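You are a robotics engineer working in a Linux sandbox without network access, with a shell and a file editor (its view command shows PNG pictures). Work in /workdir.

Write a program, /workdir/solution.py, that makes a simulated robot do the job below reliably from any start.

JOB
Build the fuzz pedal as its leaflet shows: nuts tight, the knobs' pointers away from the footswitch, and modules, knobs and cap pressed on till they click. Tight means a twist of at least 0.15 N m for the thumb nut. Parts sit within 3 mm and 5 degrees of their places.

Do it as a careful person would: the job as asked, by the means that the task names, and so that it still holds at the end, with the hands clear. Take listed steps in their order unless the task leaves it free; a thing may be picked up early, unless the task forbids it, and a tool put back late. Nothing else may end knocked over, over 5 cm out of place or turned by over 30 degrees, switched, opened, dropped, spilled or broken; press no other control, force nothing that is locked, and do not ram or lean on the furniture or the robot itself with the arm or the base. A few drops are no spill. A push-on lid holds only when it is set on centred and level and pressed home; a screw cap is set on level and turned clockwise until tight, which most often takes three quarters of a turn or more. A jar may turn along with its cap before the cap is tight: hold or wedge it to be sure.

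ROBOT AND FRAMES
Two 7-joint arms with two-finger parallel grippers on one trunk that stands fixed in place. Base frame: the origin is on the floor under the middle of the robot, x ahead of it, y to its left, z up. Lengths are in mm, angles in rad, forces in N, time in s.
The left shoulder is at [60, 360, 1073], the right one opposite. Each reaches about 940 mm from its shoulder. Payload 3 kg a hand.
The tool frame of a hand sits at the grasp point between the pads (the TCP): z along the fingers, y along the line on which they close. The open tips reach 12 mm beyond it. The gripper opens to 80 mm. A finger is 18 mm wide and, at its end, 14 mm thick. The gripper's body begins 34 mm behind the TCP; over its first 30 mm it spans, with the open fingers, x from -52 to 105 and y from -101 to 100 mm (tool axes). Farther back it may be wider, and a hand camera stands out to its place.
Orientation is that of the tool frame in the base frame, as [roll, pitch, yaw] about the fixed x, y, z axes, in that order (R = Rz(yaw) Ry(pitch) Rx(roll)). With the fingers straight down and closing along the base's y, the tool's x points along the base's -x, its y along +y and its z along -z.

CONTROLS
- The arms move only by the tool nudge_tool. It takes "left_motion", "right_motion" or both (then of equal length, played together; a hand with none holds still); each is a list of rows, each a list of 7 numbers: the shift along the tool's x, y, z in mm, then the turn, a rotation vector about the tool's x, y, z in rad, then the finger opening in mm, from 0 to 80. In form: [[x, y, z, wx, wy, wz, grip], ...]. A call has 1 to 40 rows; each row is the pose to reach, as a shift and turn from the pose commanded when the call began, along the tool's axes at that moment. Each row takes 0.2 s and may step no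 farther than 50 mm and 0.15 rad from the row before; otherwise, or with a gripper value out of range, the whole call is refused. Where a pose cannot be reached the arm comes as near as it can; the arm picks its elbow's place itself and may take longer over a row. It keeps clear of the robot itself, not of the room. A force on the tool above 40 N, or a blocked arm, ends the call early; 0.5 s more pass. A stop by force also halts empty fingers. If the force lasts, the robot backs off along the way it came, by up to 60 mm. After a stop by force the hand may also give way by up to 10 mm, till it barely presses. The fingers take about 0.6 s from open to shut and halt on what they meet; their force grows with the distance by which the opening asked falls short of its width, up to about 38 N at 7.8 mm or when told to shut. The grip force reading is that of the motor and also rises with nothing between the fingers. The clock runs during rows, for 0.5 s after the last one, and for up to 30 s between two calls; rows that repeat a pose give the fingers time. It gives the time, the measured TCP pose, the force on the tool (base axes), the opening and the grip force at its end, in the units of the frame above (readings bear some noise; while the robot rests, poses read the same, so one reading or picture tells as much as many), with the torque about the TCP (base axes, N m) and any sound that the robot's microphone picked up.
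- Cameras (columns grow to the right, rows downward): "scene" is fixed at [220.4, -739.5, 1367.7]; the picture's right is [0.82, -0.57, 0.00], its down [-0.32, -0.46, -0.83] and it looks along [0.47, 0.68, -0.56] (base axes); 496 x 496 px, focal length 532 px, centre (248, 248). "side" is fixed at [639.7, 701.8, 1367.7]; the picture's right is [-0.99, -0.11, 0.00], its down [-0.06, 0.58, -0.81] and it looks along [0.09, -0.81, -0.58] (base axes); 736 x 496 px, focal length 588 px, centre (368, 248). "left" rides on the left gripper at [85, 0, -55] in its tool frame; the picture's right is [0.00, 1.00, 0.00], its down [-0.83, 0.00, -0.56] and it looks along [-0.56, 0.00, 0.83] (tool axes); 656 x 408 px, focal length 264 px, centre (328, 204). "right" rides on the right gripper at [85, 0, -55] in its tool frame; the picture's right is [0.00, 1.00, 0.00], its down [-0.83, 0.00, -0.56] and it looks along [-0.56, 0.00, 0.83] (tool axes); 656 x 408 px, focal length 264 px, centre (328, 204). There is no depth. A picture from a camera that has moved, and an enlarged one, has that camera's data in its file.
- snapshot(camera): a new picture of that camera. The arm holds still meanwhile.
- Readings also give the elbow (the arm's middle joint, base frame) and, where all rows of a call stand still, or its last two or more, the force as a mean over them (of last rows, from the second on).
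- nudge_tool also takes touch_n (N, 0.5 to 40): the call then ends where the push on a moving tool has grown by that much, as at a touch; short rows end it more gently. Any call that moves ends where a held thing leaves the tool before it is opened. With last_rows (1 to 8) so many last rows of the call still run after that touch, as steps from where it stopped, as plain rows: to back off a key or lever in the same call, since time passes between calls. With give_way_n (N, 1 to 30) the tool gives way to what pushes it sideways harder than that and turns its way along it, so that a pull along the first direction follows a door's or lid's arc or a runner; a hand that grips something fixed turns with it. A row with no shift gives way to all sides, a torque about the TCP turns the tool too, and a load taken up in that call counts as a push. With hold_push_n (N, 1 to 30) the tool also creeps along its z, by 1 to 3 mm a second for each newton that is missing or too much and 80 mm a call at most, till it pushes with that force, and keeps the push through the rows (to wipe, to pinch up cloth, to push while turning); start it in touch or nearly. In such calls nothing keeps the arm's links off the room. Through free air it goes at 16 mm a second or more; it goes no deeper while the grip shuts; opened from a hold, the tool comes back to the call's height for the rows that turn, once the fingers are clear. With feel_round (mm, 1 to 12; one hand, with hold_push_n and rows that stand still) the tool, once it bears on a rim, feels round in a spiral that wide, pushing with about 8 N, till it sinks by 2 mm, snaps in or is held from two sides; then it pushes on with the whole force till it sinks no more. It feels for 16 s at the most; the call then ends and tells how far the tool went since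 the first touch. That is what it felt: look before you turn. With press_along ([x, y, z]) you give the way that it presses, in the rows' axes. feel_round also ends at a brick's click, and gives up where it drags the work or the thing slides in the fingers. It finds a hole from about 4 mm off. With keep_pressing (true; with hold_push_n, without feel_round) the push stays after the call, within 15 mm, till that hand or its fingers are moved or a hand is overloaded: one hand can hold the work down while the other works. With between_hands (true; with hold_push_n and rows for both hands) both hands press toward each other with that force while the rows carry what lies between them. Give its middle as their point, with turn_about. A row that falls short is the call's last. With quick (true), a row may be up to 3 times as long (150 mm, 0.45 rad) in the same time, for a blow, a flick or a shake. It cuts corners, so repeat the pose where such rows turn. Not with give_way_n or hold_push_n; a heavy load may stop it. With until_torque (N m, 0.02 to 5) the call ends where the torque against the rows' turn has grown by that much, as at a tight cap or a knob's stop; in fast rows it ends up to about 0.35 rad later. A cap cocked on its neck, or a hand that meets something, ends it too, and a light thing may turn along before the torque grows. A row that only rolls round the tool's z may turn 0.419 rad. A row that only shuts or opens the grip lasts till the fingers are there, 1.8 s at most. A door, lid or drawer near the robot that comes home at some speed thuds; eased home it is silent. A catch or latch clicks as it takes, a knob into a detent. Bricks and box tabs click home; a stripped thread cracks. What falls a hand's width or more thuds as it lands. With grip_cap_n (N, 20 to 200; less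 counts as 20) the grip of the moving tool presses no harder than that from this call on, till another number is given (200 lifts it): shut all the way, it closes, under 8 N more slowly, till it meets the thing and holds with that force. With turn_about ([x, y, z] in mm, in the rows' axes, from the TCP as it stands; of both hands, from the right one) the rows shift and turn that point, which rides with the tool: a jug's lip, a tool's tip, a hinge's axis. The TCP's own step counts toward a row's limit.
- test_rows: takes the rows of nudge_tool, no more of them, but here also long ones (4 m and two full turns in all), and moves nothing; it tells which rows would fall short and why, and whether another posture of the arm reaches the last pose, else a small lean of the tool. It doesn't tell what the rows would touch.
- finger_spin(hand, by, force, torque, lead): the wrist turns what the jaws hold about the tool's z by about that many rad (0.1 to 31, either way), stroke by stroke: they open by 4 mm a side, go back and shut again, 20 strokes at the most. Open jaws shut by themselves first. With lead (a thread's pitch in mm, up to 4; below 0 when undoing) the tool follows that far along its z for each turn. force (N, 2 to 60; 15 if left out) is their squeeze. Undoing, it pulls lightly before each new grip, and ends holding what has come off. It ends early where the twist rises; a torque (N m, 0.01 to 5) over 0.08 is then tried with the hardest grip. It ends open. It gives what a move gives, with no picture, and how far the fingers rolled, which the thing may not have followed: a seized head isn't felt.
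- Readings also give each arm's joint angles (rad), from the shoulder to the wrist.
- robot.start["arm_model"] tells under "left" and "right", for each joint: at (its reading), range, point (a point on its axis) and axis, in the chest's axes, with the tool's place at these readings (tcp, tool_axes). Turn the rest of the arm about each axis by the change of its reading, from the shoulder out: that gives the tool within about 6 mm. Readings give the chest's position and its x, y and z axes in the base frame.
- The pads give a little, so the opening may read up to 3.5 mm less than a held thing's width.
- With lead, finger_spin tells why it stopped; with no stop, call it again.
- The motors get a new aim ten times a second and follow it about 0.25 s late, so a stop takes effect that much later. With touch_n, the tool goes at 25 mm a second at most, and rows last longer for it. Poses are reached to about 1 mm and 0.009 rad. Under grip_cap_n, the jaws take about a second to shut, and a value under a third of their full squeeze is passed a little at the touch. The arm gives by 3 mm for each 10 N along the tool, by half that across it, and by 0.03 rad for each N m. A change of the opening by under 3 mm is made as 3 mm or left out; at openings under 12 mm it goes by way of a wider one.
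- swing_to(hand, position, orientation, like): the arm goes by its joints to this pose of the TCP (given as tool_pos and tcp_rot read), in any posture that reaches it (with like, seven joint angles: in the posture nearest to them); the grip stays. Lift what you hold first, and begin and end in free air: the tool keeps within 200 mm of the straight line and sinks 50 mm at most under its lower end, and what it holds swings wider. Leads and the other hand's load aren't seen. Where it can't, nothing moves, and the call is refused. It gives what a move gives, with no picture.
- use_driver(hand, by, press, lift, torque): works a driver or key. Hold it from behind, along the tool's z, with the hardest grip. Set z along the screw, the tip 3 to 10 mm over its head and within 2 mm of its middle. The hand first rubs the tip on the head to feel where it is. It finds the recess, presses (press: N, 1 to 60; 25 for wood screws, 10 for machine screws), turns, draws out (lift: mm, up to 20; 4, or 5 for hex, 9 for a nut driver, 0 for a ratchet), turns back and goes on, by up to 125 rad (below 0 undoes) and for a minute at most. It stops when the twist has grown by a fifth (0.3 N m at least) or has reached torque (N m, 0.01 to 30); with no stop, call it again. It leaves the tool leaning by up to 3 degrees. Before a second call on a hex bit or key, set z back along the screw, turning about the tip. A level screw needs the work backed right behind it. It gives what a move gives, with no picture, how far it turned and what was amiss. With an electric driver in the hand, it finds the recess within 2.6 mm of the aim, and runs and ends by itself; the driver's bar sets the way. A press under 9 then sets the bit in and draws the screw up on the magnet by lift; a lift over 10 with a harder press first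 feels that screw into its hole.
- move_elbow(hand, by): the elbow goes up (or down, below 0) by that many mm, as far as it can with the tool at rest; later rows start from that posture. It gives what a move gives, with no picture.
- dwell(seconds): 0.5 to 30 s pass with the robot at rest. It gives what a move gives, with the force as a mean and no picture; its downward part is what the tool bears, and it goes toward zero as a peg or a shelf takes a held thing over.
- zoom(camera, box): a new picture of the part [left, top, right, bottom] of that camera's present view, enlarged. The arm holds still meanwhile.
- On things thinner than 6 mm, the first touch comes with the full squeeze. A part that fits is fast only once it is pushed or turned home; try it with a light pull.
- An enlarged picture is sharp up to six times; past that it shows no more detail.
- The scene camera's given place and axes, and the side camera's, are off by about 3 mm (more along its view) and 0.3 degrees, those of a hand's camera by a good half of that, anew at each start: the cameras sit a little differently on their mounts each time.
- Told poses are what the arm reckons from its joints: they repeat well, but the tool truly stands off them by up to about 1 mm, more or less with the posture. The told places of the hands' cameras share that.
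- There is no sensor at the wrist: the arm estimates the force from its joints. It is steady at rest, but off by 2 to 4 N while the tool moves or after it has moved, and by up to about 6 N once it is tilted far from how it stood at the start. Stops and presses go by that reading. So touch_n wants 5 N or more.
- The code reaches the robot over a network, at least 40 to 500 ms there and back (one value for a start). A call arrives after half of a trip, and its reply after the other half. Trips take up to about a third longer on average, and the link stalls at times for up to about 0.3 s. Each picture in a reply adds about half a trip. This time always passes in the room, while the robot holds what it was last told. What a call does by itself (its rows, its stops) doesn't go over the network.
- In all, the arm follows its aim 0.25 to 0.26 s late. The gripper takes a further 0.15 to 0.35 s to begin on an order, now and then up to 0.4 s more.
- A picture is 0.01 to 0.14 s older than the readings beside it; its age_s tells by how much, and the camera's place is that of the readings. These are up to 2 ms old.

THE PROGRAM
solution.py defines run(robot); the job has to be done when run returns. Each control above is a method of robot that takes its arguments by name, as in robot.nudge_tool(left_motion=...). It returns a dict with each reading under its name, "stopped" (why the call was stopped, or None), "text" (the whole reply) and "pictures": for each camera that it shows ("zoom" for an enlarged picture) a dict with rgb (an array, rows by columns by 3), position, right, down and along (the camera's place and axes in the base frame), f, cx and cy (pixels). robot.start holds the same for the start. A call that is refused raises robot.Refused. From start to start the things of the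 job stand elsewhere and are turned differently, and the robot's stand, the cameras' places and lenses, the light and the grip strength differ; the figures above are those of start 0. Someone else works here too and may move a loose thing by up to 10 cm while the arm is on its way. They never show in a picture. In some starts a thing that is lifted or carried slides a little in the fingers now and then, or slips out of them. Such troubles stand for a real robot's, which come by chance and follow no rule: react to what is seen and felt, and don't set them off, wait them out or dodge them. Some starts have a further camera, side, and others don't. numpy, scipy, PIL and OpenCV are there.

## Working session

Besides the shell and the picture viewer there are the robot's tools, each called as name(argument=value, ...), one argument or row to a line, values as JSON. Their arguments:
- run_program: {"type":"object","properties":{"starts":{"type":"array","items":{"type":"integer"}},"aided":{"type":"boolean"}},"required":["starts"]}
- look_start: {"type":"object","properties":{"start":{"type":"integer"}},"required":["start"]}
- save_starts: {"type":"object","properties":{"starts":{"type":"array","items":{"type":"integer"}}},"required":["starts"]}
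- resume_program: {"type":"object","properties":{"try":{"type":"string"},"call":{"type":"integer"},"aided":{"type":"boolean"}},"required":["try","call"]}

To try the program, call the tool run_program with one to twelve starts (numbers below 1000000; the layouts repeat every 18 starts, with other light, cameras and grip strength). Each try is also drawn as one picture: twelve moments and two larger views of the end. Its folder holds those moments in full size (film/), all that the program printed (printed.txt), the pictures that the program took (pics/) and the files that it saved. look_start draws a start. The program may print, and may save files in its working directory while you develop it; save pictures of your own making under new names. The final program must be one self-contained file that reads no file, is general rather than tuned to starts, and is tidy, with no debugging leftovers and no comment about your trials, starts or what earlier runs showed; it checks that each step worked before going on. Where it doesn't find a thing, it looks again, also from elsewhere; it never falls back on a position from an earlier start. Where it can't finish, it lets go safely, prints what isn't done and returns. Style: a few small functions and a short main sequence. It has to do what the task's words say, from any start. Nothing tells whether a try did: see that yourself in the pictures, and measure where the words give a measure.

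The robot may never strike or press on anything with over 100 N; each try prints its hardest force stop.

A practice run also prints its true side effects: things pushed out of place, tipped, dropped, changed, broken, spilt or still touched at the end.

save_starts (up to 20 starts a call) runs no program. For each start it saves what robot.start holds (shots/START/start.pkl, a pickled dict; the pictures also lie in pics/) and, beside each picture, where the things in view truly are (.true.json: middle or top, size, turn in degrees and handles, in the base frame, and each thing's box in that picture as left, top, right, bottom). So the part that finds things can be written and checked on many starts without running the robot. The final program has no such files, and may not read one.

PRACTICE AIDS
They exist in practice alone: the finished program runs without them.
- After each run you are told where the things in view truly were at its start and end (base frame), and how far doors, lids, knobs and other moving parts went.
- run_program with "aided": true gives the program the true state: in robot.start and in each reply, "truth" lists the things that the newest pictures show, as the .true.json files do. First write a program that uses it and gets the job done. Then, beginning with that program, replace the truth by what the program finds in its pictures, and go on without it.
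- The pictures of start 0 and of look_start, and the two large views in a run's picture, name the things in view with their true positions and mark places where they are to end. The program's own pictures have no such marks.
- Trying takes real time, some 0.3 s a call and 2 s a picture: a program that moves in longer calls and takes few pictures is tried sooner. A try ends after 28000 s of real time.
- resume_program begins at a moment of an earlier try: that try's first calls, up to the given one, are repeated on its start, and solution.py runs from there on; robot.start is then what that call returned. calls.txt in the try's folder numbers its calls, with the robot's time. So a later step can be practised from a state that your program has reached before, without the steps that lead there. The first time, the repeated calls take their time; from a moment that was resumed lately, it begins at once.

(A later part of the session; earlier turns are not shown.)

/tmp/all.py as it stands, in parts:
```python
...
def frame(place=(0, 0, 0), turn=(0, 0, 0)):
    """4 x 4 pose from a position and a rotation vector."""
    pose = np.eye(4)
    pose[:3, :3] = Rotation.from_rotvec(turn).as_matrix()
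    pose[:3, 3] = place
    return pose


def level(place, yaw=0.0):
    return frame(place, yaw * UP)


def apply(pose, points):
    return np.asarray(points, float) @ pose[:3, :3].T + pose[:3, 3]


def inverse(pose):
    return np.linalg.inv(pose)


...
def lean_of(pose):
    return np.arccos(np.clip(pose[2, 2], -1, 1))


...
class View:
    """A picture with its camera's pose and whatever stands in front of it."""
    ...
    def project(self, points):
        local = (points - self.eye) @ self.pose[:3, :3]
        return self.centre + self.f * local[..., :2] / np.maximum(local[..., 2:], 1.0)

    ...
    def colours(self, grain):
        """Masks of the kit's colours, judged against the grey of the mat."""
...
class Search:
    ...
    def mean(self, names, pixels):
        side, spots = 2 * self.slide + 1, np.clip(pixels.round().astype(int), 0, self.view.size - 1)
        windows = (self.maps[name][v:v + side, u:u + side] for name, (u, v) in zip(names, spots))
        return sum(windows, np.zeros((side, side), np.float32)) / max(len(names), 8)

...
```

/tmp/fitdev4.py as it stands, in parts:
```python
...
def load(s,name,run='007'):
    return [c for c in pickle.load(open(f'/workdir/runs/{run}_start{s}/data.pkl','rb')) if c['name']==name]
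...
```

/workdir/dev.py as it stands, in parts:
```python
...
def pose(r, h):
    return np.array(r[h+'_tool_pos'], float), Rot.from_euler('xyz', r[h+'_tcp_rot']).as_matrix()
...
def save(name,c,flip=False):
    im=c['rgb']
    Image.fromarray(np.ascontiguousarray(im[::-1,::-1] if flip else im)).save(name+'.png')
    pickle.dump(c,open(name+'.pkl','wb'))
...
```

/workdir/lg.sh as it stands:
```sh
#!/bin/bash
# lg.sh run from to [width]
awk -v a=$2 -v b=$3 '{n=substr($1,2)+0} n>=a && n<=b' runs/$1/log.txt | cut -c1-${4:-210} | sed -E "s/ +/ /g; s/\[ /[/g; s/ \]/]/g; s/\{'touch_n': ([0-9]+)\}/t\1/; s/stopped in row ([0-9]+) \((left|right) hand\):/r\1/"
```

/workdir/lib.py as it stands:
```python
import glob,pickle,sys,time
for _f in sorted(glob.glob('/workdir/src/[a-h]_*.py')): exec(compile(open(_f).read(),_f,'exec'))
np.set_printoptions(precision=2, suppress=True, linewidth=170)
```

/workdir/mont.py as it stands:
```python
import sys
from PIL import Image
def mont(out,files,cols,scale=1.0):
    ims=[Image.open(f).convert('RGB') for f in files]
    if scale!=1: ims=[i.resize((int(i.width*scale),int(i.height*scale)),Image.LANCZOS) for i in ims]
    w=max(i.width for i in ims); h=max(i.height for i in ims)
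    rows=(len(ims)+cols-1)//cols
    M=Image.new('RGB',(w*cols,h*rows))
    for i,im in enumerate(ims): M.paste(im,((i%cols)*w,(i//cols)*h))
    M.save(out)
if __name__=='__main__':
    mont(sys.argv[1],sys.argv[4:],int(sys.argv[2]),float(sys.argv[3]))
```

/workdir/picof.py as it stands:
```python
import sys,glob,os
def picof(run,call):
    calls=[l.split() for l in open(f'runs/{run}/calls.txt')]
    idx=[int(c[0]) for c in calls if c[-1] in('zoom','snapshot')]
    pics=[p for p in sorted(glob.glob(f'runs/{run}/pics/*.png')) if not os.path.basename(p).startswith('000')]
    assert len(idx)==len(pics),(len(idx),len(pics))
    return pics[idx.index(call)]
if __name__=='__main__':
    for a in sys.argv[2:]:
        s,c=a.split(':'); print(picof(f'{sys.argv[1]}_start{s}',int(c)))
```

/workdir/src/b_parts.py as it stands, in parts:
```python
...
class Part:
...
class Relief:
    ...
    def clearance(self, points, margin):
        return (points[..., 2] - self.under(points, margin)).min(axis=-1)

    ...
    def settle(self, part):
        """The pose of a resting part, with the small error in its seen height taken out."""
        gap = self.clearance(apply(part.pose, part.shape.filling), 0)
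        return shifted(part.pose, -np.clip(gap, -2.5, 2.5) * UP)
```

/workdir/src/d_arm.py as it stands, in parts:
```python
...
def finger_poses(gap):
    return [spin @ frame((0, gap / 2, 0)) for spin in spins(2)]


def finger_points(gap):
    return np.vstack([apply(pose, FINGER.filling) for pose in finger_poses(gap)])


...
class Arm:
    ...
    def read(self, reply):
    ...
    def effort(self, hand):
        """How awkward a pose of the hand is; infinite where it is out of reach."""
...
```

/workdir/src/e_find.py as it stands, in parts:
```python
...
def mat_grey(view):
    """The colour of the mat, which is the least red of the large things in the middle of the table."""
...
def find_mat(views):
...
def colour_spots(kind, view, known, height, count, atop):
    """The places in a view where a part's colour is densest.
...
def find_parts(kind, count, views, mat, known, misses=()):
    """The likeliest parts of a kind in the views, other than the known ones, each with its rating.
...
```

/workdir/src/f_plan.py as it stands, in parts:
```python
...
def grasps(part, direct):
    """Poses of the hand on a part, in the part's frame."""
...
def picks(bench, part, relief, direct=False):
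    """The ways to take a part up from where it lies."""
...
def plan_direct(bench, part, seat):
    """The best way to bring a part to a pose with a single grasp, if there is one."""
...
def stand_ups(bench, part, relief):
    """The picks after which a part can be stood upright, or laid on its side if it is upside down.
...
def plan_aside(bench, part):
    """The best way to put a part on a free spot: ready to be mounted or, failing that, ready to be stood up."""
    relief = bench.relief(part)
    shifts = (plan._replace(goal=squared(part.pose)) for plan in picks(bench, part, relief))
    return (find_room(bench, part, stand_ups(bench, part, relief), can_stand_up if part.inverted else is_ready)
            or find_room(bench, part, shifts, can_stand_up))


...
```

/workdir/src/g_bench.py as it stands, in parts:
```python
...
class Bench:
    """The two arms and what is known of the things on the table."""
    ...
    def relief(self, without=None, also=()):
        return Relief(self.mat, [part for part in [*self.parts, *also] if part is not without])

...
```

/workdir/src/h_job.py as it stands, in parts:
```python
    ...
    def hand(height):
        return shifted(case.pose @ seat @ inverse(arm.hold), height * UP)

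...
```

View /workdir/v/a.jpg

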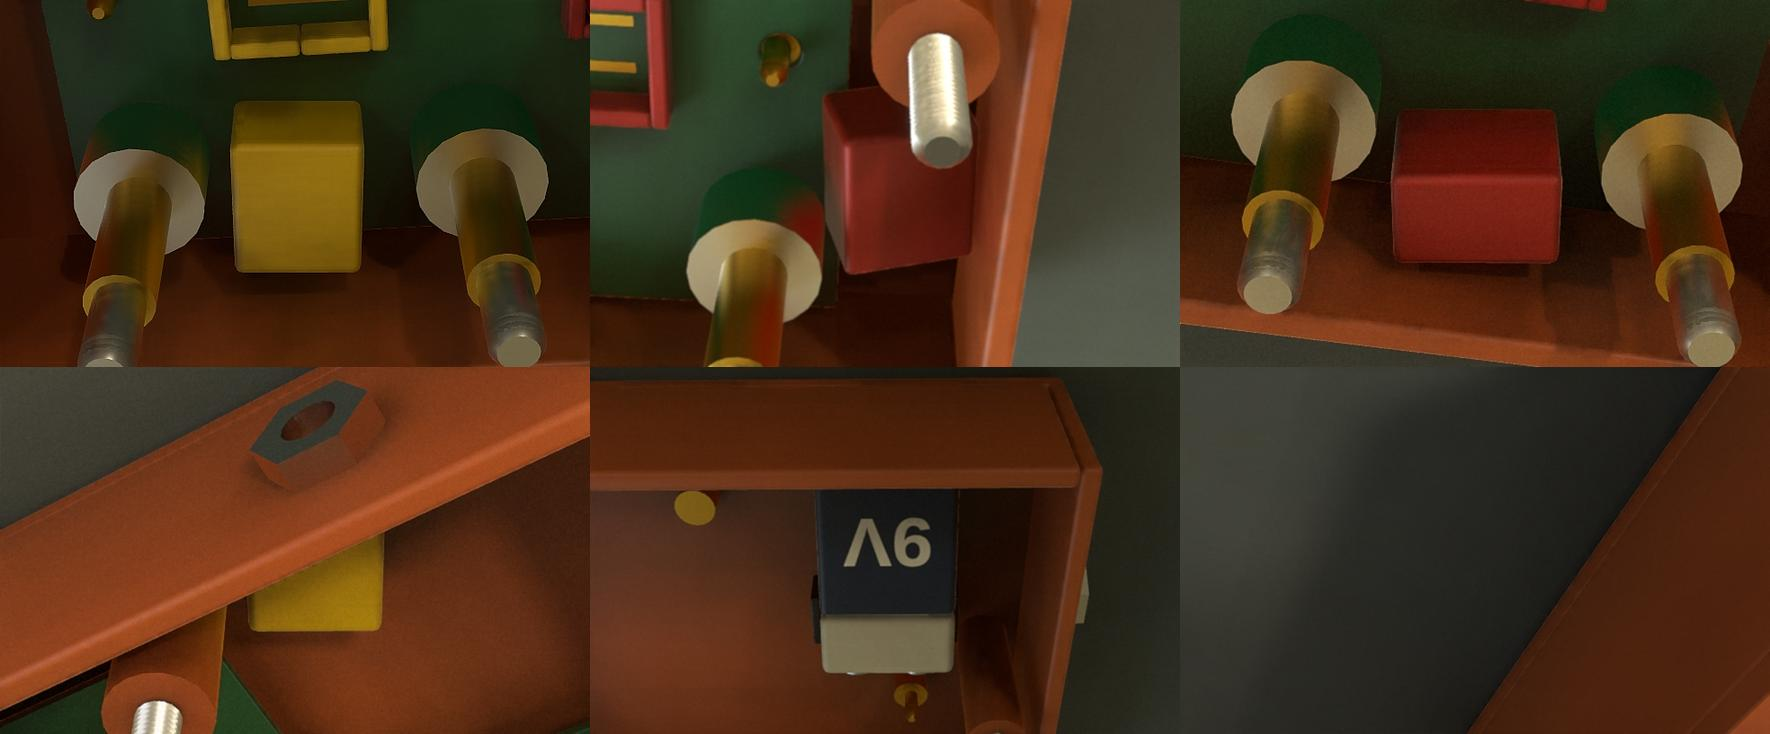

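```bash
cd /workdir; cat > t_in.py <<'E'
exec(open('lib.py').read())
class R:
    start=pickle.load(open('shots/3/start.pkl','rb')); Refused=KeyError
b=Bench(R); b.mat=Part('mat',level((753.21,85.47,747.6)))
case=Part('case',level(np.array([688.91,-10.99,776.42])-SHAPES['case'].middle,np.radians(.8))); case.mounted=True
bat=Part('battery',frame((662.35,28.85,759.61),(0,-np.radians(12),0)))
b.parts=[case,bat]; rel=b.relief(bat); pose=rel.settle(bat); print(pose[:3,3])
for g in grasps(bat,False):
    h=pose@g.pose
    if b.arms[0].effort(h)<1.2: print(g.width,g.tilt,round(g.cost,2),round(b.arms[0].effort(h),2),h[:3,3],round(rel.clearance(apply(h,finger_points(g.width+6)),2),1),round(rel.clearance(apply(h,finger_points(g.width+3)),0),1),round(rel.clearance(apply(h,PALM.filling),6),1))
print(len(list(picks(b,bat,rel))),len(list(stand_ups(b,bat,rel))),plan_aside(b,bat),plan_direct(b,bat,case.pose@level(SEATS['battery'].places[0])))
E
python t_in.py | head -70
```

```text
[662.35  28.85 762.11]
26.4 0 0.0 0.21 [656.59  28.85 784.4 ] -16.7 -16.7 25.8
26.4 0.15 0.07 0.06 [658.07  28.85 784.6 ] -15.4 -15.4 16.1
26.4 -0.15 0.07 0.36 [655.15  28.85 783.98] -18.0 -18.0 20.8
26.4 0.3 0.15 0.09 [659.57  28.85 784.58] -15.7 -15.7 11.2
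26.4 -0.3 0.15 0.51 [653.79  28.85 783.35] -19.1 -19.1 20.4
26.4 0.42 0.21 0.21 [660.76  28.85 784.4 ] -16.7 -16.7 6.6
26.4 -0.42 0.21 0.63 [652.78  28.85 782.7 ] -19.9 -19.9 10.4
26.4 0.55 0.28 0.34 [662.01  28.85 784.04] -17.8 -17.8 4.6
26.4 0 0.0 0.24 [656.59  28.85 784.4 ] -16.7 -16.7 25.8
26.4 0.15 0.07 0.39 [655.15  28.85 783.98] -18.0 -18.0 20.8
26.4 -0.15 0.07 0.09 [658.07  28.85 784.6 ] -15.4 -15.4 16.1
26.4 0.3 0.15 0.54 [653.79  28.85 783.35] -19.1 -19.1 20.4
26.4 -0.3 0.15 0.12 [659.57  28.85 784.58] -15.7 -15.7 11.2
26.4 0.42 0.21 0.66 [652.78  28.85 782.7 ] -19.9 -19.9 16.4
26.4 -0.42 0.21 0.24 [660.76  28.85 784.4 ] -16.7 -16.7 6.6
26.4 -0.55 0.28 0.37 [662.01  28.85 784.04] -17.8 -17.8 4.5
48 0 0.1 0.21 [658.19  28.85 781.67] -25.0 -24.6 18.3
48 0.15 0.17 0.26 [658.21  27.8  781.6 ] -26.2 -25.9 16.8
48 -0.15 0.17 0.26 [658.21  29.9  781.6 ] -26.2 -25.9 14.7
48 0.3 0.25 0.36 [658.26  26.78 781.37] -27.4 -27.1 10.9
48 -0.3 0.25 0.36 [658.26  30.92 781.37] -27.4 -27.1 13.4
48 0.42 0.31 0.47 [658.32  26.   781.08] -28.2 -27.9 5.7
48 -0.42 0.31 0.47 [658.32  31.7  781.08] -28.2 -27.9 9.9
48 0.55 0.38 0.58 [658.41  25.19 780.66] -28.9 -28.6 -0.3
48 -0.55 0.38 0.58 [658.41  32.51 780.66] -28.9 -28.6 6.3
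26.4 0 0.6 0.21 [642.13  28.85 780.3 ] -20.8 -20.8 23.9
26.4 0 0.75 0.21 [641.5   28.85 783.24] -17.9 -17.9 26.8
26.4 0.15 0.67 0.06 [643.46  28.85 780.48] -19.5 -19.5 24.5
26.4 0.15 0.82 0.06 [643.28  28.85 783.48] -16.5 -16.5 27.5
26.4 -0.15 0.67 0.36 [640.83  28.85 779.92] -22.0 -22.0 24.3
26.4 -0.15 0.82 0.36 [639.78  28.85 782.73] -19.2 -19.2 27.1
26.4 0.3 0.75 0.09 [644.81  28.85 780.46] -19.8 -19.8 18.1
26.4 0.3 0.9 0.09 [645.08  28.85 783.45] -16.8 -16.8 21.1
26.4 -0.3 0.75 0.51 [639.61  28.85 779.36] -23.1 -23.1 20.0
26.4 -0.3 0.9 0.51 [638.14  28.85 781.98] -20.5 -20.5 22.6
26.4 0.42 0.81 0.21 [645.88  28.85 780.3 ] -20.8 -20.8 2.5
26.4 0.42 0.96 0.21 [646.5   28.85 783.23] -17.9 -17.9 5.4
26.4 -0.42 0.81 0.63 [638.7   28.85 778.77] -23.8 -23.8 6.5
26.4 -0.42 0.96 0.63 [636.93  28.85 781.2 ] -21.4 -21.4 8.9
26.4 0.55 0.88 0.34 [647.    28.85 779.98] -21.9 -21.9 -3.0
26.4 0.55 1.02 0.34 [648.    28.85 782.81] -19.0 -19.0 -0.2
26.4 0 0.6 0.24 [642.13  28.85 780.3 ] -20.8 -20.8 23.6
26.4 0 0.75 0.24 [641.5   28.85 783.24] -17.9 -17.9 26.6
26.4 0.15 0.67 0.39 [640.83  28.85 779.92] -22.0 -22.0 24.3
26.4 0.15 0.82 0.39 [639.78  28.85 782.73] -19.2 -19.2 27.1
26.4 -0.15 0.67 0.09 [643.46  28.85 780.48] -19.5 -19.5 26.3
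26.4 -0.15 0.82 0.09 [643.28  28.85 783.48] -16.5 -16.5 29.3
26.4 0.3 0.75 0.54 [639.61  28.85 779.36] -23.1 -23.1 21.6
26.4 0.3 0.9 0.54 [638.14  28.85 781.98] -20.5 -20.5 24.2
26.4 -0.3 0.75 0.12 [644.81  28.85 780.46] -19.8 -19.8 19.3
26.4 -0.3 0.9 0.12 [645.08  28.85 783.45] -16.8 -16.8 22.3
26.4 0.42 0.81 0.66 [638.7   28.85 778.77] -23.8 -23.8 25.1
26.4 0.42 0.96 0.66 [636.93  28.85 781.2 ] -21.4 -21.4 27.5
26.4 -0.42 0.81 0.24 [645.88  28.85 780.3 ] -20.8 -20.8 2.5
26.4 -0.42 0.96 0.24 [646.5   28.85 783.23] -17.9 -17.9 5.4
26.4 -0.55 0.88 0.37 [647.    28.85 779.98] -21.9 -21.9 -5.6
26.4 -0.55 1.02 0.37 [648.    28.85 782.81] -19.0 -19.0 -2.8
26.4 0 0.6 0.21 [670.49  28.85 786.33] -14.8 -14.8 19.7
26.4 0 0.75 0.21 [669.87  28.85 789.27] -11.9 -11.9 22.6
26.4 0.15 0.67 0.06 [671.83  28.85 786.51] -13.5 -13.5 17.4
26.4 0.15 0.82 0.06 [671.65  28.85 789.51] -10.5 -10.5 20.3
26.4 -0.15 0.67 0.36 [669.2   28.85 785.95] -16.0 -16.0 19.1
26.4 -0.15 0.82 0.36 [668.14  28.85 788.76] -13.2 -13.2 21.9
26.4 0.3 0.75 0.09 [673.18  28.85 786.49] -13.8 -13.8 14.1
26.4 0.3 0.9 0.09 [673.45  28.85 789.48] -10.8 -10.8 17.0
26.4 -0.3 0.75 0.51 [667.97  28.85 785.39] -17.0 -17.0 12.0
26.4 -0.3 0.9 0.51 [666.51  28.85 788.  ] -14.4 -14.4 14.6
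26.4 0.42 0.81 0.21 [674.24  28.85 786.33] -14.8 -14.8 13.0
26.4 0.42 0.96 0.21 [674.87  28.85 789.26] -11.9 -11.9 15.9
```

```bash
cd /workdir; ./lg.sh 068_start19 528 712 200 | grep -v "\] [lr] \|nut \|red \|yellow \|battery \|board \|case \|cap " | head -70
```

```text
[528 1111s] TOOK right w 18.8 cost 0.05 tilt 0.00 final
[529 1111s] refind knob m 0.90/2 [619.87 -206.45 747.67] yaw 74.1 lean 1.5 d [0.44 -0.38 -0.07] [-0.6 -1.4 -0.3] | T [0.7 0.6 -0.] yaw 75 tilt 0
[532 1118s] DROPPED knob [731.29 -2.49 833.96] 0.0
[532 1118s] TROUBLE the right hand did not get where it was to go attempt>mount>put_in>insert>travel>go>required
[549 1136s] SURVEY mat [753.29 -64.12 747.41] yaw 0.0 lean 0.0
[549 1136s] lid [691.05 -3.75 778.41] yaw -1.5 lean 0.1 True
[549 1136s] knob [732.15 37.17 800.44] yaw -1.5 lean 0.1 True
[549 1136s] knob [796.41 -163.09 755.79] yaw 163.7 lean 0.2 
[549 1136s] knob [766.86 -33.36 756.42] yaw -114.4 lean 77.2 
[549 1136s] TAKE knob [796.41 -163.09 755.79]
[552 1157s] locate knob r 2.03 m 0.88 z [-0. -0. 1.] [797.24 -163.38 747.7] yaw 163.2 lean 0.0 d [0.83 -0.29 0.21] [0. -0. 0.] | T [1.2 1.6 -0.] yaw 163 tilt 0
[555 1161s] fit knob m 0.88 [797.15 -163.37 747.56] yaw 163.2 lean 0.1 d [-0.09 0.02 -0.14] [-0.1 -0. -0.1] | T [1.1 1.6 -0.1] yaw 163 tilt 0
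[558 1166s] TOOK right w 18.8 cost 0.11 tilt 0.00 final
[559 1166s] refind knob m 0.94/1 [797.28 -163.73 747.73] yaw 163.2 lean 1.7 d [-0.07 -0.23 -0.02] [-0.8 -1.4 -0.] | T [1.1 1.4 0.] yaw 163 tilt 0
[563 1175s] refind knob m 0.95/1 [731.03 -4.46 818.93] yaw -1.4 lean 0.2 d [0.03 0.03 -0.02] [0. 0.2 -0.1] | T [1. 1.5 0.2] yaw -2 tilt 1
[567 1178s] refind knob m 0.95/1 [731.66 -2.26 812.72] yaw -1.5 lean 0.2 d [0.04 -0.01 -0.02] [-0. 0.1 -0.1] | T [0.7 1.7 0.] yaw -2 tilt 1
[571 1190s] work 2 d 0.0 t 0.00 q 0.51>0.50 [726.4 -9.1 819.5] F [1. -3. 6.2] T -0.12 17.7 
[571 1190s] FEEL 2.5 [-4.9 -6.7 -0.3] F [1. -3. 6.2] the right tool went since the first touch: [-5.0, -6.9, 0.1]
[574 1192s] refind knob m 0.95/1 [730.89 -3.07 818.55] yaw -1.7 lean 0.3 d [0.15 0. 0.02] [0.1 -0. -0.2] | T [0.9 1. -0.2] yaw -2 tilt 1
[578 1197s] refind knob m 0.95/1 [731.01 -2.85 813.61] yaw -1.7 lean 0.3 d [-0.02 0.01 0.01] [0. 0. -0.1] | T [1. 1.2 -0.1] yaw -1 tilt 1
[582 1219s] work 2 d 0.0 t 0.00 q 0.52>0.53 [734.7 -3. 817.9] F [-2.2 1.9 7.8] T -0.12 17.8 
[582 1219s] FEEL 4 [3.5 0.7 -1.7] F [-2.2 1.9 7.8] the right tool went since the first touch: [3.4, 0.3, -1.1]
[585 1222s] refind knob m 0.95/2 [731.03 -4.17 819.09] yaw -0.6 lean 1.7 d [-0.08 -0.01 1.21] [0. 1.9 1.1] | T [1.3 0.9 -0.6] yaw 0 tilt 1
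[589 1226s] refind knob m 0.96/1 [731.12 -3.99 813.47] yaw -1.2 lean 0.2 d [-0.01 -0. 0.01] [-0.1 0.1 0.4] | T [1.1 1. -0.2] yaw -1 tilt 1
[592 1234s] INSERTED knob [0.38 0.5 0.86] yaw 0.3 lean 0.1
[598 1243s] refind knob m 0.91/1 [731.44 -2.86 792.75] yaw -0.5 lean 1.1 d [-0.25 -0.18 0.22] [-0.4 -1. 1.1] | T [1.3 1.2 0.] yaw 0 tilt 0
[598 1243s] CHECKPOINT mountknob real 1836s
[598 1243s] TAKE knob [766.86 -33.36 756.42]
[601 1252s] locate knob r 0.99 m 0.57 z [0.7 -0. -0.7] [763.41 -42.86 765.02] yaw -1.7 lean 133.8 d [2.53 -9.64 2.85] [-0. -0. 0.] | T [39.4 -39. -41.7] yaw 0 tilt 0
[603 1262s] locate knob r 0.95 m 0.57 z [0.9 -0. -0.5] [757.08 -49.07 763.39] yaw -35.7 lean 120.8 d [-2.66 -15.87 2.72] [0. -0. -0.] | T [34.2 -45.2 -41.9] yaw 0 tilt 0
[603 1262s] TROUBLE the knob is not where it was attempt>mount>put_in>fetch>take>approach>look
[617 1281s] SURVEY mat [753.29 -64.12 747.41] yaw 0.0 lean 0.0
[617 1281s] lid [690.84 -3.28 778.77] yaw -1.7 lean 0.1 True
[617 1281s] knob [732.02 37.55 800.82] yaw -1.7 lean 0.1 True
[617 1281s] knob [730.8 -4.43 800.85] yaw -1.7 lean 0.1 True
[617 1281s] knob [763.88 -8.13 757.18] yaw -8.1 lean 79.6 
[617 1281s] TAKE knob [763.88 -8.13 757.18]
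[621 1305s] locate knob r -0.77 m 0.01 z [0.9 0.5 -0.] [770.91 -19.91 756.75] yaw 30.2 lean 90.0 d [14.2 -7.62 -0.43] [0. -0. -0.] | T [48.1 -11.7 -44.2] yaw 0 tilt 0
[623 1313s] locate knob r 0.47 m 0.01 z [-1. 0.2 0.] [769.87 -7.81 756.71] yaw 45.9 lean 90.0 d [-2.06 2.34 -0.47] [-0. 0. -0.] | T [31.8 -1.8 -44.3] yaw 0 tilt 0
[623 1313s] TROUBLE the knob is not where it was attempt>mount>put_in>fetch>take>approach>look
[637 1332s] SURVEY mat [753.29 -64.12 747.41] yaw 0.0 lean 0.0
[637 1332s] lid [689.42 -1.92 778.8] yaw -1.4 lean 0.1 True
[637 1332s] knob [730.43 39.1 800.86] yaw -1.4 lean 0.1 True
[637 1332s] knob [729.39 -2.89 800.89] yaw -1.4 lean 0.1 True
[637 1332s] knob [619.67 34.82 756.42] yaw 171.1 lean 83.8 
[637 1332s] TAKE knob [619.67 34.82 756.42]
[641 1359s] locate knob r 0.63 m 0.27 z [0.5 0. 0.9] [605.35 27.2 751.25] yaw 125.7 lean 29.9 d [-10.18 -7.6 2.02] [-0. 0. -0.] | T [-97.5 38.2 -40.6] yaw 13 tilt 0
[643 1369s] locate knob r 0.97 m 0.57 z [-0.9 0. -0.4] [625.53 28.42 762.95] yaw 178.2 lean 113.5 d [-1.75 -6.2 3.23] [-0. 0. -0.] | T [-89.1 39.6 -39.3] yaw 13 tilt 0
[643 1369s] TROUBLE the knob is not where it was attempt>mount>put_in>fetch>take>approach>look
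[657 1388s] SURVEY mat [753.29 -64.12 747.41] yaw 0.0 lean 0.0
[657 1388s] lid [689.41 -1.8 778.83] yaw -1.5 lean 0.1 True
[657 1388s] knob [730.47 39.16 800.89] yaw -1.5 lean 0.1 True
[657 1388s] knob [729.37 -2.83 800.92] yaw -1.5 lean 0.1 True
[657 1388s] knob [839.82 161.05 756.85] yaw -23.9 lean 90.1 
[657 1388s] TAKE knob [839.82 161.05 756.85]
[660 1413s] locate knob r 1.31 m 0.63 z [-1. 0. -0.] [845.5 154.66 753.27] yaw -61.6 lean 90.0 d [-2.62 -6.17 -3.58] [0. -0. -0.] | T [105.2 116.9 -47.7] yaw -2 tilt 0
[660 1413s] NO WAY
[660 1413s] TAKE knob [837.2 154.88 753.27]
[662 1417s] locate knob r 1.18 m 0.55 z [1. -0. 0.] [829.95 156.54 754.84] yaw -0.1 lean 90.0 d [1.04 1.65 1.57] [-0. -0. -0.] | T [106.2 118.5 -46.2] yaw -2 tilt 0
[664 1424s] locate knob r 1.15 m 0.52 z [0. 1. -0.3] [835.68 153.54 759.39] yaw -150.2 lean 106.9 d [-1.5 6.6 3.71] [0. -0. -0.] | T [103.7 123.5 -44.] yaw -2 tilt 0
[664 1424s] TROUBLE the knob is not where it was attempt>mount>put_in>fetch>take>approach>look
[679 1444s] SURVEY mat [753.29 -64.12 747.41] yaw 0.0 lean 0.0
[679 1444s] lid [690.89 -3.28 778.85] yaw -1.5 lean 0.1 True
[679 1444s] knob [731.96 37.66 800.91] yaw -1.5 lean 0.1 True
[679 1444s] knob [730.85 -4.33 800.94] yaw -1.5 lean 0.1 True
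[679 1444s] knob [832.14 163.44 770.89] yaw 165.0 lean 80.6 
[679 1444s] TAKE knob [832.14 163.44 770.89]
[683 1473s] locate knob r 1.59 m 0.67 z [0. -1. 0.] [858.39 169.1 756.08] yaw 30.0 lean 88.8 d [26.26 -2.63 -14.64] [0. 0. -0.] | T [126.4 122.8 -44.7] yaw -2 tilt 0
[683 1473s] NO WAY
[683 1473s] TAKE knob [858.39 160.81 756.25]
```

```bash
cd /workdir; sed -n 606,618p runs/068_start19/calls.txt; python mont.py v/a.jpg 3 0.9 $(python picof.py 068 19:563 19:565 19:607 19:608 19:609 19:610 19:611 19:615 19:616)
```

```text
606 1275.4 s nudge_tool
607 1275.5 s snapshot
608 1275.7 s zoom
609 1276.0 s zoom
610 1276.2 s zoom
611 1276.4 s zoom
612 1281.4 s nudge_tool
613 1281.5 s snapshot
614 1281.8 s zoom
615 1282.0 s zoom
616 1282.2 s zoom
617 1282.4 s zoom
618 1298.3 s nudge_toolTraceback (most recent call last):
  File "/workdir/picof.py", line 10, in <module>
    s,c=a.split(':'); print(picof(f'{sys.argv[1]}_start{s}',int(c)))
                            ~~~~~^^^^^^^^^^^^^^^^^^^^^^^^^^^^^^^^^^
  File "/workdir/picof.py", line 7, in picof
    return pics[idx.index(call)]
                ~~~~~~~~~^^^^^^
ValueError: 565 is not in list
```

```bash
cd /workdir; python mont.py v/a.jpg 3 0.9 $(python picof.py 068 19:607 19:608 19:609 19:610 19:611 19:613 19:615 19:617 19:563)
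```

```text
(no output)
```

View /workdir/v/a.jpg

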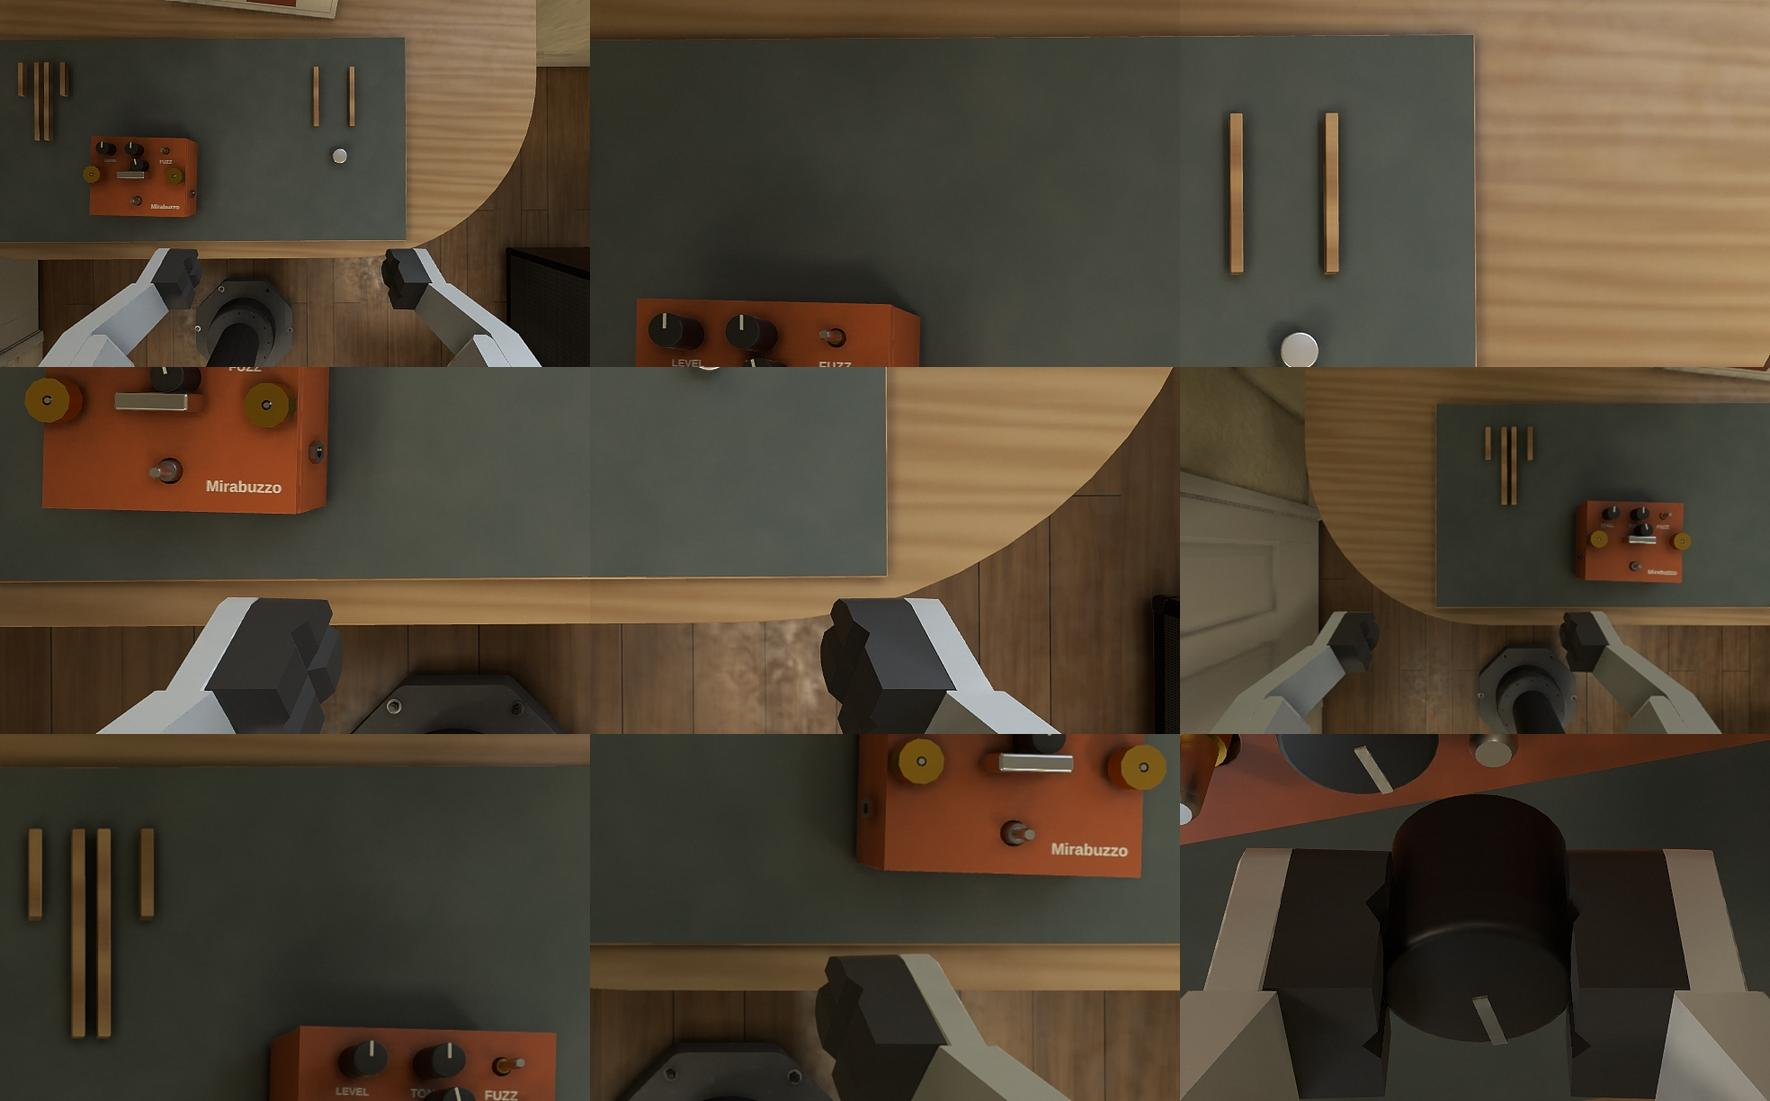

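```bash
cd /workdir; cat t_rsurvey.py; ls -t cp | head -5; ls cp | wc -l; cat runs/068_start19/pics/$(basename $(python picof.py 068 19:607) .png).json | head -30
```

```text
exec(open('/workdir/fitdev.py').read()); exec(open('/workdir/src/d_arm.py').read()); exec(open('/workdir/src/e_find.py').read())
import time,os
def rviews(run):
    fs=sorted(glob.glob(f'/workdir/runs/{run}/pics/*.json')); fs=[f for f in fs if 'true' not in f and not os.path.basename(f).startswith('000')]; out=[]
    for i,f in enumerate(fs):
        if f.endswith(('left.json','right.json')) and len(out)<2:
            J=[json.load(open(g)) for g in fs[i:i+5]]; I=[np.array(Image.open(g[:-4]+'png').convert('RGB')) for g in fs[i:i+5]]
            boxes = [(left, top, left + 246, top + 153) for top in (27, 180) for left in (82, 328)]
            ev=[t*(I[0][b:d,a:c].mean((0,1))/t.mean((0,1))) for t,(a,b,c,d) in zip(I[1:],boxes)]
            rgb=np.vstack([np.hstack(ev[:2]),np.hstack(ev[2:])]).clip(0,255).astype(np.uint8); c=J[1]; c=c.get('camera_data',c); T=campose(c); hand=T@inverse(MOUNT)
            v=View(rgb,c['f'],(c['cx']-.5,c['cy']-.5),T,None,[(FINGER,hand@p) for p in finger_poses(80)]); v.grey=mat_grey(v); out.append(v)
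    return out
if __name__=='__main__':
  for run in sys.argv[1:]:
    n=int(run.split('start')[1])%18; t0=time.time(); views=rviews(run); T=truth(n)
    mat=find_mat(views); known=[]; line=f'{run} L{n}'
    for kind in dict.fromkeys(KIT):
        k=KIT.count(kind); got=find_parts(kind,k,views,mat,known); line+=' '+kind[:3]
        for r,p in got[:k]:
            known.append(p); mid=p.middle; ts=[t for t in T if t['kind']==kind]
            if kind in('knob','cap','nut'): line+=f' {r:.2f}'
            if not ts: continue
            t=min(ts,key=lambda t:np.linalg.norm(mid-t['centre'])); e=np.linalg.norm((mid-t['centre'])[:2]); dy=(np.degrees(yaw_of(p.pose))-t['yaw']-90+180)%360-180
            ln=np.degrees(lean_of(p.pose))
            if e>9 or abs(ln-t['tilt'])>15 or (kind in('case','lid','board','battery') and abs(dy)>10 and t['tilt']<45): line+=f" BAD(e{e:.0f} dy{dy:.0f} lean{ln:.0f}/{t['tilt']})"
        if len(got)<k: line+=' MISSING'
        line+=f' [{got[k][0]:.2f} {np.degrees(lean_of(got[k][1].pose)):.0f}]' if len(got)>k and kind in('knob','cap','nut') else ''
    print(line.replace('cas lid boa bat ','').replace('red yel ',''),f'{time.time()-t0:.0f}s',flush=True)
slide_pedal_725_1471.2.pkl
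mountcap_700_1429.4.pkl
mountknob_660_1367.5.pkl
mountknob_634_1324.7.pkl
mountknob_607_1281.2.pkl
241
{"position": [679.6, -239.6, 1154.1], "right": [-0.0015, -1.0, 0.0002], "down": [-1.0, 0.0015, 0.0007], "along": [-0.0007, -0.0002, -1.0], "f": 263.9, "cx": 328.0, "cy": 204.0, "age_s": 0.025}
```

```bash
cd /workdir; cat > t_atop.py <<'E'
exec(open('/workdir/lib.py').read())
import json,os,re
from PIL import Image
from picof import picof
def campose(c):
    return frame(c['position'],Rotation.from_matrix(np.transpose([c[k] for k in('right','down','along')])).as_rotvec())
def view_at(run,call):
    fs=[picof(run,call+i) for i in range(5)]
    J=[json.load(open(g[:-3]+'json')) for g in fs]; I=[np.array(Image.open(g).convert('RGB')) for g in fs]
    boxes = [(left, top, left + 246, top + 153) for top in (27, 180) for left in (82, 328)]
    ev=[t*(I[0][b:d,a:c].mean((0,1))/t.mean((0,1))) for t,(a,b,c,d) in zip(I[1:],boxes)]
    rgb=np.vstack([np.hstack(ev[:2]),np.hstack(ev[2:])]).clip(0,255).astype(np.uint8); c=J[1]; T=campose(c); hand=T@inverse(MOUNT)
    v=View(rgb,c['f'],(c['cx']-.5,c['cy']-.5),T,None,[(FINGER,hand@p) for p in finger_poses(80)]); v.grey=mat_grey(v); return v
def surveys(run):
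    c=[int(l.split()[0]) for l in open(f'runs/{run}/calls.txt') if l.split()[-1]=='snapshot']
    return list(zip(c[::2],c[1::2]))
def pedal_at(pose,count):
    seq=[(k,p) for k,s in SEATS.items() for p in s.places][:count]
    parts=[Part('case',pose)]+[Part(k,pose@level(p)) for k,p in seq]
    for p in parts: p.mounted=True
    if count>4:
        parts[5].shape=SHAPES['shut case']
        for p in parts[:5]: p.covered=True
    return parts
if __name__=='__main__':
    run='068_start19'; views=[view_at(run,c) for c in (607,613)]; mat=find_mat(views); print(mat.pose[:3,3])
    known=pedal_at(level((690.84,-3.28,747.7),np.radians(-1.7)),9)
    for v in views:
        print([s.round() for s in colour_spots('knob',v,known,747.5,5,True)])
    m=[v.colours((v.eye[2]-747)/v.f)['dark'] for v in views]
    Image.fromarray(np.vstack([np.hstack([v.rgb[250:650,:500] if i==0 else v.rgb[250:650,-500:], np.dstack([mm[250:650,:500] if i==0 else mm[250:650,-500:]]*3).astype(np.uint8)*255]) for i,(v,mm) in enumerate(zip(views,m))])).save('v/a.jpg')
    for r,p in find_parts('knob',1,views,mat,known): print(round(r,2),p.middle,np.degrees(lean_of(p.pose)).round())
E
python t_atop.py
```

```text
[755.75 -60.81 749.17]
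[array([768., -40., 756.]), array([767., -21., 756.]), array([766.,  -5., 756.]), array([615., -33., 756.]), array([617.,   6., 756.])]
[array([772., -33., 756.]), array([772.,  -6., 756.]), array([772.,  10., 756.]), array([619., -37., 756.]), array([621.,  16., 756.])]
1.02 [752.7   10.98 759.32] 103.0
0.91 [764.1  -36.25 758.42] 80.0
0.87 [764.5  -18.14 758.6 ] 80.0
0.58 [ 908.86 -419.04  757.46] 0.0
0.56 [769.55   4.67 758.49] 90.0
0.55 [619.18 -34.7  758.58] 90.0
```

View /workdir/v/a.jpg

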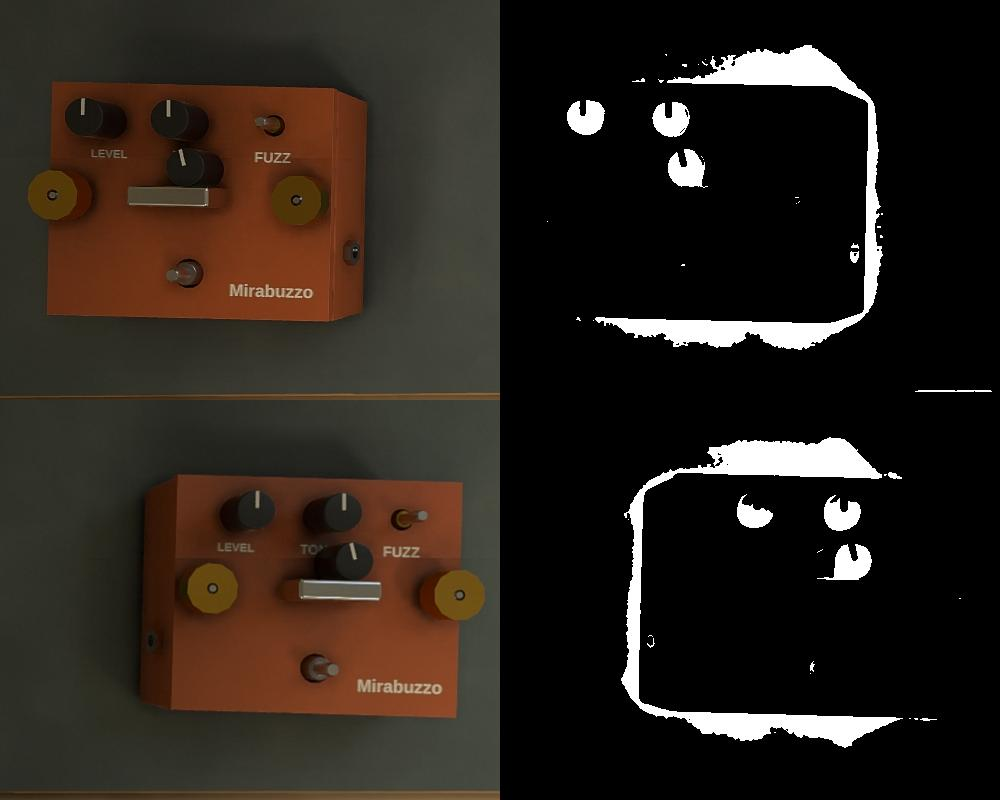

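```bash
cd /workdir; ./lg.sh 068_start18 294 420 215 | grep "red\|TROUBLE\|TOOK\|TOUCH" | head -40; python mont.py v/a.jpg 3 0.9 $(python picof.py 068 18:316 18:318 18:338 18:341 18:366 18:391)
```

```text
[294 609s] DROPPED red [704.5 32.2 833.01] 0.0
[294 609s] TROUBLE the right hand did not get where it was to go attempt>mount>put_in>turn_over>put_down>travel>rise>go>required
[312 629s] red [740.63 84.54 756.67] yaw 169.6 lean 0.2 
[312 629s] TAKE red [740.63 84.54 756.67]
[316 671s] locate red r 0.97 m 0.44 z [-0.9 0.1 0.5] [749.15 73.56 766.2] yaw 139.8 lean 61.4 d [0.29 -9.64 14.08] [0. 0. -0.] | T [36.9 42.9 -1.3] yaw -1 tilt 0
[318 678s] locate red r 0.38 m 0.94 z [0. 0. 1.] [744.21 73.42 747.8] yaw 102.3 lean 0.1 d [3.6 -11.11 0.64] [-0. -0. -0.] | T [40.2 41.4 -14.7] yaw -1 tilt 0
[318 678s] TROUBLE the red is not where it was attempt>mount>put_in>fetch>take>approach>look
[332 692s] red [702.11 -56.19 761.61] yaw 3.0 lean 89.9 
[332 692s] TAKE red [702.11 -56.19 761.61]
[336 735s] locate red r 1.37 m 0.78 z [-0.5 -0. 0.8] [692.48 -50.14 759.9] yaw 86.9 lean 32.0 d [-14.65 5.8 6.34] [-0. 0. 0.] | T [-16.5 -82.4 -4.] yaw -1 tilt 0
[336 735s] TAKE red [687.46 -50.39 767.96]
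[338 742s] locate red r 1.33 m 0.46 z [0. -0. 1.] [669.77 -51.53 786.85] yaw 107.2 lean 0.1 d [-17.69 -1.15 28.39] [0. -0. 0.] | T [-34.2 -83.5 24.3] yaw -1 tilt 0
[341 751s] fit red m 0.24 [670.77 -51.24 805.68] yaw 123.5 lean 172.4 d [-0.12 -0.23 -0.08] [-3.3 6.8 -0.1] | T [-34.4 -83.8 24.3] yaw -1 tilt 0
[341 751s] TROUBLE the red is not where it was attempt>mount>put_in>fetch>take>required
[356 767s] red [701.88 -56.61 761.47] yaw 2.6 lean 89.9 
[356 767s] TAKE red [701.88 -56.61 761.47]
[359 806s] locate red r 0.93 m 0.88 z [0.8 0.3 -0.4] [698.05 -62.15 804.56] yaw -113.1 lean 116.0 d [4.08 -2.31 38.93] [-0. 0. -0.] | T [2. -90.9 28.4] yaw -1 tilt 0
[361 810s] locate red r 1.44 m 0.87 z [-0.4 -0.2 0.9] [695.64 -51.69 788.64] yaw 86.2 lean 28.6 d [-10.29 2.86 35.5] [-0. -0. 0.] | T [-12.4 -85.8 25.] yaw -1 tilt 0
[364 815s] locate red r 1.28 m 0.68 z [0.2 0.7 -0.7] [682. -62.88 805.31] yaw 149.2 lean 131.8 d [-7.37 -2.4 2.01] [0. -0. -0.] | T [-19.8 -88.2 27.] yaw -1 tilt 0
[367 824s] fit red m 0.32 [686.16 -49.96 793.25] yaw -4.9 lean 48.1 d [-0.26 -0.53 0.6] [-0.3 -0.4 0.6] | T [-20. -88.7 27.6] yaw -1 tilt 0
[370 829s] TROUBLE the fingers missed the red attempt>mount>put_in>fetch>take>required
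[387 848s] red [707.05 81.05 753.59] yaw -2.1 lean 89.8 
[387 848s] TAKE red [707.05 81.05 753.59]
[391 886s] locate red r 1.16 m 0.75 z [1. -0. 0.] [688.57 79.31 761.59] yaw 88.6 lean 90.0 d [-8.98 -2.04 8.] [-0. 0. -0.] | T [-5.9 47. -10.4] yaw -2 tilt 0
[393 893s] locate red r 0.82 m 0.68 z [1. -0. 0.] [678.34 83.79 761.64] yaw 57.3 lean 89.6 d [-19.21 2.51 8.12] [0. 0. 0.] | T [-16.2 51.6 -10.3] yaw -2 tilt 0
[393 893s] TROUBLE the red is not where it was attempt>mount>put_in>fetch>take>approach>look
[407 910s] red [674.72 -66.84 759.25] yaw 90.9 lean 89.9 
[407 910s] TAKE red [674.72 -66.84 759.25]
[410 946s] locate red r 1.10 m 0.33 z [-0.5 -0.8 0.4] [685.37 -19.81 809.01] yaw -179.5 lean 66.0 d [5.93 39.74 53.62] [0. -0. 0.] | T [-23.4 -59.1 40.9] yaw -2 tilt 0
[412 953s] locate red r 1.22 m 0.60 z [0.3 0.1 0.9] [648.21 -52.27 797.6] yaw 87.2 lean 19.6 d [-23.45 15.52 47.3] [0. 0. -0.] | T [-52.7 -83.3 34.6] yaw -2 tilt 0
[415 962s] locate red r 1.20 m 0.34 z [-0.9 -0.2 -0.3] [654.08 -47.35 786.04] yaw -130.3 lean 108.7 d [-5.98 2.06 -23.55] [-0. 0. -0.] | T [-58.7 -81.3 11.] yaw -2 tilt 0
[417 969s] locate red r 1.23 m 0.52 z [0.2 -0.1 1.] [671.16 -44.25 795.79] yaw 73.3 lean 13.7 d [22.07 6.53 -1.53] [0. 0. 0.] | T [-30.7 -76.8 33.] yaw -2 tilt 0
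[420 977s] fit red m 0.16 [670.88 -43.87 796.41] yaw 75.2 lean 14.1 d [-0.25 0.2 0.6] [1.5 0. 1.7] | T [-30.9 -76.6 33.6] yaw -2 tilt 0
[420 977s] TROUBLE the red is not where it was run>attemptTraceback (most recent call last):
  File "/workdir/picof.py", line 10, in <module>
    s,c=a.split(':'); print(picof(f'{sys.argv[1]}_start{s}',int(c)))
                            ~~~~~^^^^^^^^^^^^^^^^^^^^^^^^^^^^^^^^^^
  File "/workdir/picof.py", line 7, in picof
    return pics[idx.index(call)]
                ~~~~~~~~~^^^^^^
ValueError: 366 is not in list
```

```bash
cd /workdir; cat > t_a2.py <<'E'
exec(open('t_atop.py').read().split("if __name__")[0])
rows=[]
for run,k,col in (('068_start18',-5,'red'),('068_start21',-4,'red'),('068_start24',-4,'yellow')):
    row=[]
    for c in surveys(run)[k]:
        v=view_at(run,c); u,w=v.project(np.array([690.,5,765])).astype(int); m=v.colours((v.eye[2]-747)/v.f)[col]
        sl=np.s_[w-150:w+150,max(0,u-200):max(0,u-200)+400]
        a=np.zeros((300,400,3),np.uint8); b=a.copy(); x=v.rgb[sl]; a[:x.shape[0],:x.shape[1]]=x; b[:x.shape[0],:x.shape[1]]=m[sl][...,None]*255
        row+=[a,b]
    rows.append(np.hstack(row))
Image.fromarray(np.vstack(rows)).save('v/a.jpg',quality=92)
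E
python t_a2.py
```

```text
(no output)
```

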